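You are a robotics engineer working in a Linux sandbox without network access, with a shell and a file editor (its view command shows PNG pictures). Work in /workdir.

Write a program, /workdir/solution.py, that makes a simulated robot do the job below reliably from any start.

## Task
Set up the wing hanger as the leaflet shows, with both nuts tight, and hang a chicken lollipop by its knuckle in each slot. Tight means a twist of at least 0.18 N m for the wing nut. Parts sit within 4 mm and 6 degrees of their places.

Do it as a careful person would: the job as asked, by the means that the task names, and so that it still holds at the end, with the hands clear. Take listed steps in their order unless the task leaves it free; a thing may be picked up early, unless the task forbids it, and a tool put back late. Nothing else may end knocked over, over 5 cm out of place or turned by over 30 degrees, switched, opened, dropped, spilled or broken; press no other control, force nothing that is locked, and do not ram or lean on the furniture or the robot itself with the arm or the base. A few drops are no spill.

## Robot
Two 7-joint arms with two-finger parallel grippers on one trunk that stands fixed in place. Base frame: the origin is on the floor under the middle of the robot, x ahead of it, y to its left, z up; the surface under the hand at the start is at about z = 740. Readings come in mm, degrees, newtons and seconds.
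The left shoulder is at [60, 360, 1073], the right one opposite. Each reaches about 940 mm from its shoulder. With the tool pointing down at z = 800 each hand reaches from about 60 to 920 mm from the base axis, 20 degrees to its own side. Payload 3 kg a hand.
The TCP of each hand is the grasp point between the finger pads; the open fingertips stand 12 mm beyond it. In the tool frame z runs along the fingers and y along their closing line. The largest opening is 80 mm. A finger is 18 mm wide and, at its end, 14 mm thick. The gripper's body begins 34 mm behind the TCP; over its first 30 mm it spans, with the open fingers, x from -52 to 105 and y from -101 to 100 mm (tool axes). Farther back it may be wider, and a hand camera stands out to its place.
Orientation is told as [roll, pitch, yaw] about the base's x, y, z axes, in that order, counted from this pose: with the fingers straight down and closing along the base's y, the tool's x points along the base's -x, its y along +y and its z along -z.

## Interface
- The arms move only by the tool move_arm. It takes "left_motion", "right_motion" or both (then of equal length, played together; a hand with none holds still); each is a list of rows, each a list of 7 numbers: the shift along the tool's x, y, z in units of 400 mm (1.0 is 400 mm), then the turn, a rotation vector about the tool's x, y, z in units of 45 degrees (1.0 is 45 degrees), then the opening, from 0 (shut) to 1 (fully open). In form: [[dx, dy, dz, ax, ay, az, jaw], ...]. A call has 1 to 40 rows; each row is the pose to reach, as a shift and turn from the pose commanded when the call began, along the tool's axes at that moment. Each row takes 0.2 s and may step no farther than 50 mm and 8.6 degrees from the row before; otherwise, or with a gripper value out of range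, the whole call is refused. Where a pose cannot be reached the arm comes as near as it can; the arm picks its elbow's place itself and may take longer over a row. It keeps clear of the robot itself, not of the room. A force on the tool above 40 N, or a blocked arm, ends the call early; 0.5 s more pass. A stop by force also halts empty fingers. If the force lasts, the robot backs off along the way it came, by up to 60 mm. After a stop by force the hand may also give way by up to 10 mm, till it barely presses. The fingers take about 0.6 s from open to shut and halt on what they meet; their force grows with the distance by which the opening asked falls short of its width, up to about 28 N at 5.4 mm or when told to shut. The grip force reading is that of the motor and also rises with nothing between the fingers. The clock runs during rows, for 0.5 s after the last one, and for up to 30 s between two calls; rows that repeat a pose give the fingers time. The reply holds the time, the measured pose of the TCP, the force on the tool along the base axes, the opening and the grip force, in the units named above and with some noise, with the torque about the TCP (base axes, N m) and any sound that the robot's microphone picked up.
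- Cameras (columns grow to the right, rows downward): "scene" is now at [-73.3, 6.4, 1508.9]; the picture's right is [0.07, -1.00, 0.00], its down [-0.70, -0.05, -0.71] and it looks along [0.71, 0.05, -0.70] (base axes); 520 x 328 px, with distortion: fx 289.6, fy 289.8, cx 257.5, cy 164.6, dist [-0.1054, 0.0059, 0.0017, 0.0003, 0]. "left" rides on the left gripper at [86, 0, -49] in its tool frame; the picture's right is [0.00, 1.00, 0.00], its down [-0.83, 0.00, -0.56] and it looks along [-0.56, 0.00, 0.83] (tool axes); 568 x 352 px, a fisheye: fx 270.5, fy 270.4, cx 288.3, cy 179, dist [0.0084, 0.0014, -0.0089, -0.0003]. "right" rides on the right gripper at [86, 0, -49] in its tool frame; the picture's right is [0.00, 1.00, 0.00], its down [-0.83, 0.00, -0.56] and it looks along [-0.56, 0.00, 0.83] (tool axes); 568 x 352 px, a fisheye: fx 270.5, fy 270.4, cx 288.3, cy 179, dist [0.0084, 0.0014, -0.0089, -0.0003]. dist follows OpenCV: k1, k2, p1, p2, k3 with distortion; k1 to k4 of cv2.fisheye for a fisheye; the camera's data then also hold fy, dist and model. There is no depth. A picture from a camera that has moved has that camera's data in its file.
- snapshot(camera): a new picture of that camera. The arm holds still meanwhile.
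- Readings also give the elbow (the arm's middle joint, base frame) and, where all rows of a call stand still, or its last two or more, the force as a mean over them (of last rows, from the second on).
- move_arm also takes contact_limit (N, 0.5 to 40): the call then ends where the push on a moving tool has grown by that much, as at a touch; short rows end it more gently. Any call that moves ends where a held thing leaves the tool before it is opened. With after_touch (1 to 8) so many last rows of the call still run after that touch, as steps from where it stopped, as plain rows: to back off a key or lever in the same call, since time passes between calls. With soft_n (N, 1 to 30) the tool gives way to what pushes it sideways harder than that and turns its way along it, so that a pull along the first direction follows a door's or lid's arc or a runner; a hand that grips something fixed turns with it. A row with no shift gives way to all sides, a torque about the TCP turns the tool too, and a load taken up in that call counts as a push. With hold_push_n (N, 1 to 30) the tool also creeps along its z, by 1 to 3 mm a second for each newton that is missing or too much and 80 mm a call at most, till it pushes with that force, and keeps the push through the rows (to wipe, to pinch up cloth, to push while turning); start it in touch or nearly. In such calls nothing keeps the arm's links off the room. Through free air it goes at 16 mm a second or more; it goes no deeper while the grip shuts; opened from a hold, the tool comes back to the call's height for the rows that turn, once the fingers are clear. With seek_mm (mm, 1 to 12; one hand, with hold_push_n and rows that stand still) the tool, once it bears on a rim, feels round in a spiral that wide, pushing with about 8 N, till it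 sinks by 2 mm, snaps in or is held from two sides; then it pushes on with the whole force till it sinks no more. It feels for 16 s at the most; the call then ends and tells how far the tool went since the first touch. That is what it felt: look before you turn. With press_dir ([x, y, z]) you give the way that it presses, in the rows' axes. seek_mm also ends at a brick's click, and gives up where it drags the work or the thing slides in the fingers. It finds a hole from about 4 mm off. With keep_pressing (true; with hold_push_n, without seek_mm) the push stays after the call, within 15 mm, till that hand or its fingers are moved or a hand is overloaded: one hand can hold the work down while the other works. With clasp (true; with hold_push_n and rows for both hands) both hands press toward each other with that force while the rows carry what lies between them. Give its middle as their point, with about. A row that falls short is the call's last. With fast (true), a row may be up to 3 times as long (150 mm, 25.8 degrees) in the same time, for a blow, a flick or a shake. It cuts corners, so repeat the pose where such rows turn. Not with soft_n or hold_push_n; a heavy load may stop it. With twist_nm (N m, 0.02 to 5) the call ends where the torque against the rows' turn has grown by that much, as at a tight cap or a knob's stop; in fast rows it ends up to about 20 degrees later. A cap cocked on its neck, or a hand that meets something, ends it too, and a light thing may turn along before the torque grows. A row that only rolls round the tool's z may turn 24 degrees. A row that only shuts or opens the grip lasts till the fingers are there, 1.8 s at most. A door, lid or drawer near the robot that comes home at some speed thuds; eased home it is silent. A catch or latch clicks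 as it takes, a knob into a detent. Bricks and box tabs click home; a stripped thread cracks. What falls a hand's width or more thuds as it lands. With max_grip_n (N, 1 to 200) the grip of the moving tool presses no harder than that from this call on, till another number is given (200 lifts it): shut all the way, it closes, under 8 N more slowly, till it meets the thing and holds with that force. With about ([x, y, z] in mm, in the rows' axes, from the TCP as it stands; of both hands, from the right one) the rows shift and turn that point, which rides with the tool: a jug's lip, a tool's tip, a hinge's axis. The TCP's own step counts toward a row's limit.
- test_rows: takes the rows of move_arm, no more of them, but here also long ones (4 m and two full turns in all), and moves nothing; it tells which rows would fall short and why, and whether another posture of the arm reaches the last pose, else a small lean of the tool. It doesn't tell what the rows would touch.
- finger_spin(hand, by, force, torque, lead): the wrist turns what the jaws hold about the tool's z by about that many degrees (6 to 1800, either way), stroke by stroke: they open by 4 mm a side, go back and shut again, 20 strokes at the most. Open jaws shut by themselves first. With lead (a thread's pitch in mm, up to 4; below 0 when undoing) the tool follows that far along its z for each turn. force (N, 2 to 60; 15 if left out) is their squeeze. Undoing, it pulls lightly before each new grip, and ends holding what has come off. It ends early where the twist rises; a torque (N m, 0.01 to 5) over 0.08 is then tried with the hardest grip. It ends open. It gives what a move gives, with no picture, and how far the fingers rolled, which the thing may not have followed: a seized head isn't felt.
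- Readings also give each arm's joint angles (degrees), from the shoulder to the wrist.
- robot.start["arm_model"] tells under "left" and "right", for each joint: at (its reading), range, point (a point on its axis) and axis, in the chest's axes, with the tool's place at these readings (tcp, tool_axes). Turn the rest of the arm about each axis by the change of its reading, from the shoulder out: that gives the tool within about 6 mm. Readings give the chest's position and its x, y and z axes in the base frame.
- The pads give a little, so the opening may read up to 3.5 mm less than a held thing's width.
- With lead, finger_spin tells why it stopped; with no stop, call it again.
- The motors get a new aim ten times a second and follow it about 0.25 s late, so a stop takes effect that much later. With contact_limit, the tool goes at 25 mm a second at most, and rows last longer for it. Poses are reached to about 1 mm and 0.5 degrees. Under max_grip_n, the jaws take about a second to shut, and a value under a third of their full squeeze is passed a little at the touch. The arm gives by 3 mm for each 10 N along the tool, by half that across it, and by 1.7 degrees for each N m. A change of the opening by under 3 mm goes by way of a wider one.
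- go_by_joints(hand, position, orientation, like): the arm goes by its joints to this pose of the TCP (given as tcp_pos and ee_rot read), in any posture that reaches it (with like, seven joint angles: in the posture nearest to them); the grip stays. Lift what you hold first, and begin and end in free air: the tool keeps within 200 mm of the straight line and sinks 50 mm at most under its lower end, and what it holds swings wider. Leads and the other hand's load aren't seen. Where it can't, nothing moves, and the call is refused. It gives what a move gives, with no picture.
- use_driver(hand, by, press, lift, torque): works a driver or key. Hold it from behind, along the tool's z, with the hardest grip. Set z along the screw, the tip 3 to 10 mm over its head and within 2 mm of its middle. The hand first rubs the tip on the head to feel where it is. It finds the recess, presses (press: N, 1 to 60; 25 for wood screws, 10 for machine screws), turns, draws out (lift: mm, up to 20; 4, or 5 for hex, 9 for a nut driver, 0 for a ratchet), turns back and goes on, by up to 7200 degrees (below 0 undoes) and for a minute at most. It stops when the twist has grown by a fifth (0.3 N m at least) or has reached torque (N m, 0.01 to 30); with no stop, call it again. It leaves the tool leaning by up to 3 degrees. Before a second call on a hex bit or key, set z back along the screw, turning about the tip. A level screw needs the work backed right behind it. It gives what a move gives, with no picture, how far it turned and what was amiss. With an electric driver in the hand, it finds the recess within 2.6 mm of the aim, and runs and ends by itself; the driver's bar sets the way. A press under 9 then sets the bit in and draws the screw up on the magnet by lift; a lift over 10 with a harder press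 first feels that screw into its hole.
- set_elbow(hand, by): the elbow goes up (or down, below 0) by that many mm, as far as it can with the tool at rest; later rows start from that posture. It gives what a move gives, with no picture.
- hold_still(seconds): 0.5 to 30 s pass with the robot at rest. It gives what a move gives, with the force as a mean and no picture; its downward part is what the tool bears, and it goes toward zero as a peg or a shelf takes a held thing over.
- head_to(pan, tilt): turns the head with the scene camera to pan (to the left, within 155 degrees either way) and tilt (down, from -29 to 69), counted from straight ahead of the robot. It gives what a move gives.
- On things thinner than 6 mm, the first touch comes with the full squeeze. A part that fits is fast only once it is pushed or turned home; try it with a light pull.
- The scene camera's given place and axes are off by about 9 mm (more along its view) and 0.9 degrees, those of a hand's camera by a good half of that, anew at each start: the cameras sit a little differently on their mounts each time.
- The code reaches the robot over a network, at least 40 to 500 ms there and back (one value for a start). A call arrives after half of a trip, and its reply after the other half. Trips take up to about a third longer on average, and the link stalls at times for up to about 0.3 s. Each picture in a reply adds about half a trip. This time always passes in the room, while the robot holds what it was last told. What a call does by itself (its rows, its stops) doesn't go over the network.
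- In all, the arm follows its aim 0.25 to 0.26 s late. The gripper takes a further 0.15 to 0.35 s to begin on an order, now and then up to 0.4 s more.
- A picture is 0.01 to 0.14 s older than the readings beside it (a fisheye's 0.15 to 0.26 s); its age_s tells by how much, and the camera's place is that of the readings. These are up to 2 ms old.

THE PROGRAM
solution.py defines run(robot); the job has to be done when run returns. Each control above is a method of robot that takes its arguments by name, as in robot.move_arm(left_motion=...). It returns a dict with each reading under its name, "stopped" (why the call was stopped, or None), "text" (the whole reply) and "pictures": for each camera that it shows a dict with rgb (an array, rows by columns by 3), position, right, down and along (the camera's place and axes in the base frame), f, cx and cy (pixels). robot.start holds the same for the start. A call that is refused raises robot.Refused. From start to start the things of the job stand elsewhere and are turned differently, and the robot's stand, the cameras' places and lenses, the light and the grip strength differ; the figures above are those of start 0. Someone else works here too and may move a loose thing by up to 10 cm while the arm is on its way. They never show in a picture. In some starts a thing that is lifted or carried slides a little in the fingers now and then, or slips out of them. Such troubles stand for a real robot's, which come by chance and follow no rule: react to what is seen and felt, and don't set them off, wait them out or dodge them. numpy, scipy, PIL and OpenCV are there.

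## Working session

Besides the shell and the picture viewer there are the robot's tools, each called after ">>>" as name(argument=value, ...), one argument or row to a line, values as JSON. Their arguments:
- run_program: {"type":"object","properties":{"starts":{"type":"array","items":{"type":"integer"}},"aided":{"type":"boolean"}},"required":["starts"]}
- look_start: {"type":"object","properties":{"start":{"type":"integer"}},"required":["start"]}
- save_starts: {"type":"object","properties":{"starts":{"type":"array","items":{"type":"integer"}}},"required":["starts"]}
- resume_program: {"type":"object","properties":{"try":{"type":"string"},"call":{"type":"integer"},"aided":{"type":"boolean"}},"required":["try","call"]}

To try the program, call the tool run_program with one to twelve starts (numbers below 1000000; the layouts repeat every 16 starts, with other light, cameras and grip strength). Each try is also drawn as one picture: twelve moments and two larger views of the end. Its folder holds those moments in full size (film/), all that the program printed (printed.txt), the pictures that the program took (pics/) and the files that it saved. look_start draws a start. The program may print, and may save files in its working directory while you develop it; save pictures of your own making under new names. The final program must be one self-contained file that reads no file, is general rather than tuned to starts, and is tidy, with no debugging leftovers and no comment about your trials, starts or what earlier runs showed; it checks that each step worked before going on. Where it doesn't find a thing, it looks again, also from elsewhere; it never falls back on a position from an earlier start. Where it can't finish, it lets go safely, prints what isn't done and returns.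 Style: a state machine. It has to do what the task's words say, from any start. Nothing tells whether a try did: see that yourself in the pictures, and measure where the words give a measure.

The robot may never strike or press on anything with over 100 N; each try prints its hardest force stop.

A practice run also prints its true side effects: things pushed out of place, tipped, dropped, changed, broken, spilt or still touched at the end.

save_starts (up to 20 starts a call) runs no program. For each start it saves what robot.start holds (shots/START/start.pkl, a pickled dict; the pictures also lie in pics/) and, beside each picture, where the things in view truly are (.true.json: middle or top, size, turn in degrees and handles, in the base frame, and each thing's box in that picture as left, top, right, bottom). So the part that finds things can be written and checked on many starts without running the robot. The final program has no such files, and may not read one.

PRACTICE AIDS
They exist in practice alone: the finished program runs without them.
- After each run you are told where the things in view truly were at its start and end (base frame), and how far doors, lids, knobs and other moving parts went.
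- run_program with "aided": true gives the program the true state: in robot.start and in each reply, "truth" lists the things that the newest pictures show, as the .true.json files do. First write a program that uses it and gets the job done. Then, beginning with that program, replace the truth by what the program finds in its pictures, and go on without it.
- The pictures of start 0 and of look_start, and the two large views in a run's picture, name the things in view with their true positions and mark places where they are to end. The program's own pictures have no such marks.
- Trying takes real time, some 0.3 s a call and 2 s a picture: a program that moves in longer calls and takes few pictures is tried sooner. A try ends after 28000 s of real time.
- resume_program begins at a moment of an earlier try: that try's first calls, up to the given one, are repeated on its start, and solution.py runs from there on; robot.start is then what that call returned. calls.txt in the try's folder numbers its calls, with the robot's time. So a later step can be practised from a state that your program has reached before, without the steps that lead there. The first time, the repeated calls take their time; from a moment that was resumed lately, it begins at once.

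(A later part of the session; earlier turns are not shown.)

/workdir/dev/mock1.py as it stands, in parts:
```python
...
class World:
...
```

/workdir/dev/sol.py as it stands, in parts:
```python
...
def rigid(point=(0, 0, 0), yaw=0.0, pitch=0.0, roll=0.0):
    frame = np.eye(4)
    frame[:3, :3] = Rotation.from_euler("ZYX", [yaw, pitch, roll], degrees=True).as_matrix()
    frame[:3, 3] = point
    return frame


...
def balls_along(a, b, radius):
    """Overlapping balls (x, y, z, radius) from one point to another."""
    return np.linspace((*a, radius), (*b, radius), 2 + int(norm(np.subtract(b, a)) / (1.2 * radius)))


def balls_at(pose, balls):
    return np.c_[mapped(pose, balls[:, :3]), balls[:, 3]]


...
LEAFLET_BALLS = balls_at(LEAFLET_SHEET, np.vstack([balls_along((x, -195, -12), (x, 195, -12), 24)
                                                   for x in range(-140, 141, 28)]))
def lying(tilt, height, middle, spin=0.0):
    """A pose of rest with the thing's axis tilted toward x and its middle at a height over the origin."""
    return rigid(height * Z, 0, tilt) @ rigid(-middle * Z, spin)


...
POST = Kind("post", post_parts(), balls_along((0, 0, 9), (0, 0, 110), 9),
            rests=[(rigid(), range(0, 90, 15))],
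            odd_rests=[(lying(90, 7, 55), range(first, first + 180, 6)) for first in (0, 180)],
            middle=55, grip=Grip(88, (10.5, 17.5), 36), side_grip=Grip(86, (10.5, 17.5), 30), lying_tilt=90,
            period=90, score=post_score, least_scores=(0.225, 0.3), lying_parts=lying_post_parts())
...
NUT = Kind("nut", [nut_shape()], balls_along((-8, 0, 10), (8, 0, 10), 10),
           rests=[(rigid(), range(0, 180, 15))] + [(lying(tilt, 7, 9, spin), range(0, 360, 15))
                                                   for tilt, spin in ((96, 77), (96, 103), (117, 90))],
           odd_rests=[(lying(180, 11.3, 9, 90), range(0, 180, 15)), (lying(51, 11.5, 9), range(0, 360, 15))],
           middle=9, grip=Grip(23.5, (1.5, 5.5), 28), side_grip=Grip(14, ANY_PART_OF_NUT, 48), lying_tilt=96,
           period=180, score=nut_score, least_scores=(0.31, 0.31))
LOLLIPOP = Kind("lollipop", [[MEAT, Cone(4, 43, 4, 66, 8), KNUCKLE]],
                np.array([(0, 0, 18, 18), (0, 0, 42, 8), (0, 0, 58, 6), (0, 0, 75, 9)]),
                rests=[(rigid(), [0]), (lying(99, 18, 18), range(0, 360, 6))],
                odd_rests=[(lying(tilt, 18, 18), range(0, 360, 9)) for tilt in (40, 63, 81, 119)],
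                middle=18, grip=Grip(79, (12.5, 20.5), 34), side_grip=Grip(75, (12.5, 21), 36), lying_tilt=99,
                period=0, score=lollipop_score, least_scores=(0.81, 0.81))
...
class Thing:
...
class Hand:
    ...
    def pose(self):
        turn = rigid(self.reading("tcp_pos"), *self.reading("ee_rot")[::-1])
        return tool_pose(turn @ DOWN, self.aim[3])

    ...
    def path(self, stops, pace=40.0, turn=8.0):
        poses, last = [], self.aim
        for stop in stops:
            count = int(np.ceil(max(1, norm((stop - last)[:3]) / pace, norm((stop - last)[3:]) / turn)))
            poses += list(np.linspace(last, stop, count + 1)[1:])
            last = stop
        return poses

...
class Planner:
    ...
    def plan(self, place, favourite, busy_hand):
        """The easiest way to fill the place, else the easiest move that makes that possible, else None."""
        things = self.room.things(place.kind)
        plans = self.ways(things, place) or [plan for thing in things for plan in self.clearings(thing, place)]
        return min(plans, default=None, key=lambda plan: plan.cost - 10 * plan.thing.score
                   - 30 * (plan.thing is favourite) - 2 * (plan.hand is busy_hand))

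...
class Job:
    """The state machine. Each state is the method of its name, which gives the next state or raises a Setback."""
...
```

```bash
cd /workdir; d=$(ls -d runs/* | tail -1); grep -v "TOUCH\|hanger [12]\|in hand\|score\|EXAMINE\|INSTALL" $d/log.txt | cut -c1-330 | tail -50; grep -v elbow /tmp/mock.txt | cut -c1-250
```

```text
   rail []
   lollipop []
769s [37] PICK  left  [586.0 -119.9 831.0 14.9 0.0 0.0] > [706.8 129.5 869.2 -0.1 0.0 0.0] cost 10
FORCED DROP [0, 47, 8] [754.0 129.3 876.7 -0.2 0.0 0.0]
the lollipop in far slot 1: dropped
797s [57] RECOVER  
   true [('[126.3 71.4 25.8]', 88.0, 74)]
   seen [('[123.9 71.6 27.5]', 2, 72, 0.82)]
817s [68] PICK  right  [653.3 -179.7 834.6 30.0 -12.0 -0.0] > [706.7 37.5 869.2 -0.1 -12.0 0.0] cost 11
FORCED DROP [2, 47, 8] [753.9 37.5 877.2 0.0 -12.1 0.0]
the lollipop in far slot 3: dropped
851s [91] RECOVER  
   true [('[126.3 71.4 25.8]', 88.0, 74), ('[125.3 -21.6 25.8]', -101.0, 74)]
   seen []
900s [114] PICK  right  [721.2 -179.1 832.5 -75.0 0.0 0.0] > [706.6 -8.5 869.2 -0.1 0.0 0.0] cost 10
FORCED DROP [3, 58, 90] [765.5 -8.5 958.3 -0.3 0.1 0.1]
   [133] 928s r [765.5, -8.4, 958.1] [0.1, 0.1, -0.3] F [-0.5, 0.1, 0.4] T [0.03, -0.01, 0.03] gap 25.5 Ey -231.8 >> ['heard: thud']
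the lollipop in far slot 4: dropped
930s [134] RECOVER  
   true [('[126.3 71.4 25.8]', 88.0, 74), ('[125.3 -21.6 25.8]', -101.0, 74), ('[85.3 -69.6 41.8]', -15.0, 0)]
   seen [('[125.4 -20.9 24.9]', 0, 72, 0.84)]
963s [151] PICK  left  [504.5 -206.3 831.9 0.1 0.0 0.0] > [706.7 83.5 869.2 -0.1 0.0 0.0] cost 9
FORCED DROP [1, 47, 14] [753.5 83.6 883.5 0.1 0.0 0.1]
the lollipop in far slot 2: dropped
991s [170] RECOVER  
   true [('[123.3 23.4 24.8]', -175.0, 78), ('[126.3 71.4 25.8]', 88.0, 74), ('[125.3 -21.6 25.8]', -100.0, 74), ('[85.3 -69.6 41.8]', -15.0, 0)]
   seen [('[123.6 -21.3 26.9]', 0, 72, 0.82)]
1023s [185] PICK  right  [440.2 -233.7 820.4 -0.1 0.0 0.0] > [652.8 129.6 869.2 -0.1 0.0 0.0] cost 11
FORCED DROP [4, 47, 8] [606.3 129.9 877.0 0.0 -0.2 -0.1]
the lollipop in near slot 1: dropped
1056s [206] RECOVER  
   true [('[-142.7 69.4 13.8]', 178.0, 99), ('[123.3 23.4 24.8]', -175.0, 78), ('[126.3 71.4 25.8]', 88.0, 74), ('[125.3 -21.6 25.8]', -100.0, 74), ('[85.3 -69.6 41.8]', -15.0, 0)]
   seen [('[-142.0 69.6 12.7]', 178, 95, 1.03)]
1091s [229] PICK  right  [654.0 -249.5 833.3 -0.0 0.0 0.0] > [652.7 37.6 869.2 -0.1 0.0 0.0] cost 7
FORCED DROP [6, 47, 14] [605.1 38.1 883.0 0.1 -0.1 0.1]
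the lollipop in near slot 3: dropped
1115s [245] RECOVER  
   true [('[-142.7 69.4 13.8]', 178.0, 99), ('[-154.7 -20.6 13.8]', -91.0, 99), ('[123.3 23.4 24.8]', -174.0, 78), ('[126.3 71.4 25.8]', 88.0, 74), ('[125.3 -21.6 25.8]', -100.0, 74), ('[85.3 -69.6 41.8]', -15.0, 0)]
   seen [('[-142.3 69.6 14.6]', 179, 97, 1.05), ('[-155.4 -20.2 14.5]', 179, 100, 1.0)]
1146s [266] PICK  right  [586.6 -249.3 833.6 -0.0 0.0 0.0] > [652.6 -8.4 869.2 -0.1 0.0 0.0] cost 9
FORCED DROP [7, 58, 90] [594.3 -8.3 959.3 -0.2 0.2 0.0]
   [279] 1166s r [594.4, -8.3, 959.2] [0.0, 0.2, -0.2] F [0.1, 0.2, -0.7] T [-0.03, -0.03, -0.01] gap 25.6 Ey -260.4 >> ['heard: thud']
the lollipop in near slot 4: dropped
1167s [280] RECOVER  
   true [('[-142.7 69.4 13.8]', 178.0, 99), ('[-85.7 -69.6 41.8]', -90.0, 0), ('[-154.7 -20.6 13.8]', -91.0, 99), ('[123.3 23.4 24.8]', -174.0, 78), ('[126.3 71.4 25.8]', 88.0, 74), ('[125.3 -21.6 25.8]', -100.0, 74), ('[85.3 -69.6 41.8]', -15.0, 0)]
   seen [('[-85.1 -69.4 42.1]', 0, 0, 1.08), ('[-142.4 69.9 13.3]', 177, 99, 1.05), ('[-154.8 -20.4 13.9]', -179, 99, 1.0)]
1174s [287] INSPECT  
1174s [287] FINISH  
The hanger is set up and every slot holds a lollipop.
END 1183s calls 291 pics 50 setbacks 7
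0 0 [730.  60.] 956s 514 calls 119 pics cpu 40 Ln~relay(31,0>0,0) Ln~stand(-90,-14>90,58)    
1 0 [580.  10.] 910s 488 calls 113 pics cpu 31     
2 0 [680. -40.] 1122s 600 calls 125 pics cpu 40 Rl~lay(54,0>0,0) Rl~stand(0,-22>-90,77) Rl~lay(22,-36>-30,-35) Rl~stand(0,-21>-90,77)    
3 0 [730.  10.] 901s 483 calls 113 pics cpu 30     
4 0 [730. -90.] 967s 520 calls 119 pics cpu 35 Rl~lay(85,0>0,0) Rl~stand(0,-22>-90,77)    
5 0 [580.  60.] 986s 530 calls 119 pics cpu 28 Rl~lay(98,0>0,0) Rl~stand(0,-22>-90,77)    
6 0 [680. -40.] 925s 498 calls 116 pics cpu 31 Ln~relay(-20,0>0,0)    
7 0 [730.  10.] 925s 498 calls 116 pics cpu 27 Ln~relay(-69,0>0,0)    
8 0 [680.  60.] 886s 477 calls 113 pics cpu 24     
9 0 [630.  10.] 924s 496 calls 116 pics cpu 27 Ln~stand(-90,-14>90,58)    
10 0 [580.  60.] 985s 528 calls 119 pics cpu 28 Rl~lay(47,0>90,0) Ll~stand(-89,-22>90,77)    
11 0 [730.  60.] 928s 501 calls 116 pics cpu 30 Ln~relay(-44,0>0,0)    
12 0 [580.  10.] 995s 534 calls 119 pics cpu 29 Rl~lay(-68,0>0,0) Rl~stand(0,-22>-90,77)    
13 0 [730. -40.] 989s 531 calls 119 pics cpu 28 Rl~lay(70,0>0,0) Rl~stand(0,-22>-90,77)    
14 0 [680.  10.] 1050s 561 calls 122 pics cpu 36 Rn~stand(179,-14>-90,58) Rl~lay(18,-12>105,-11) Ll~stand(-90,-22>90,77)  ['REACH right [411. 184. 868.  30.  26.   0.] 0 -45', 'REACH right [428. 210. 868.  28.  26.   0.] 0 -47'] 2 
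15 0 [680. 110.] 1017s 547 calls 122 pics cpu 37 Ln~stand(-95,-14>90,58) Rl~lay(26,-24>15,-24) Rl~stand(0,-22>-90,77)    
```

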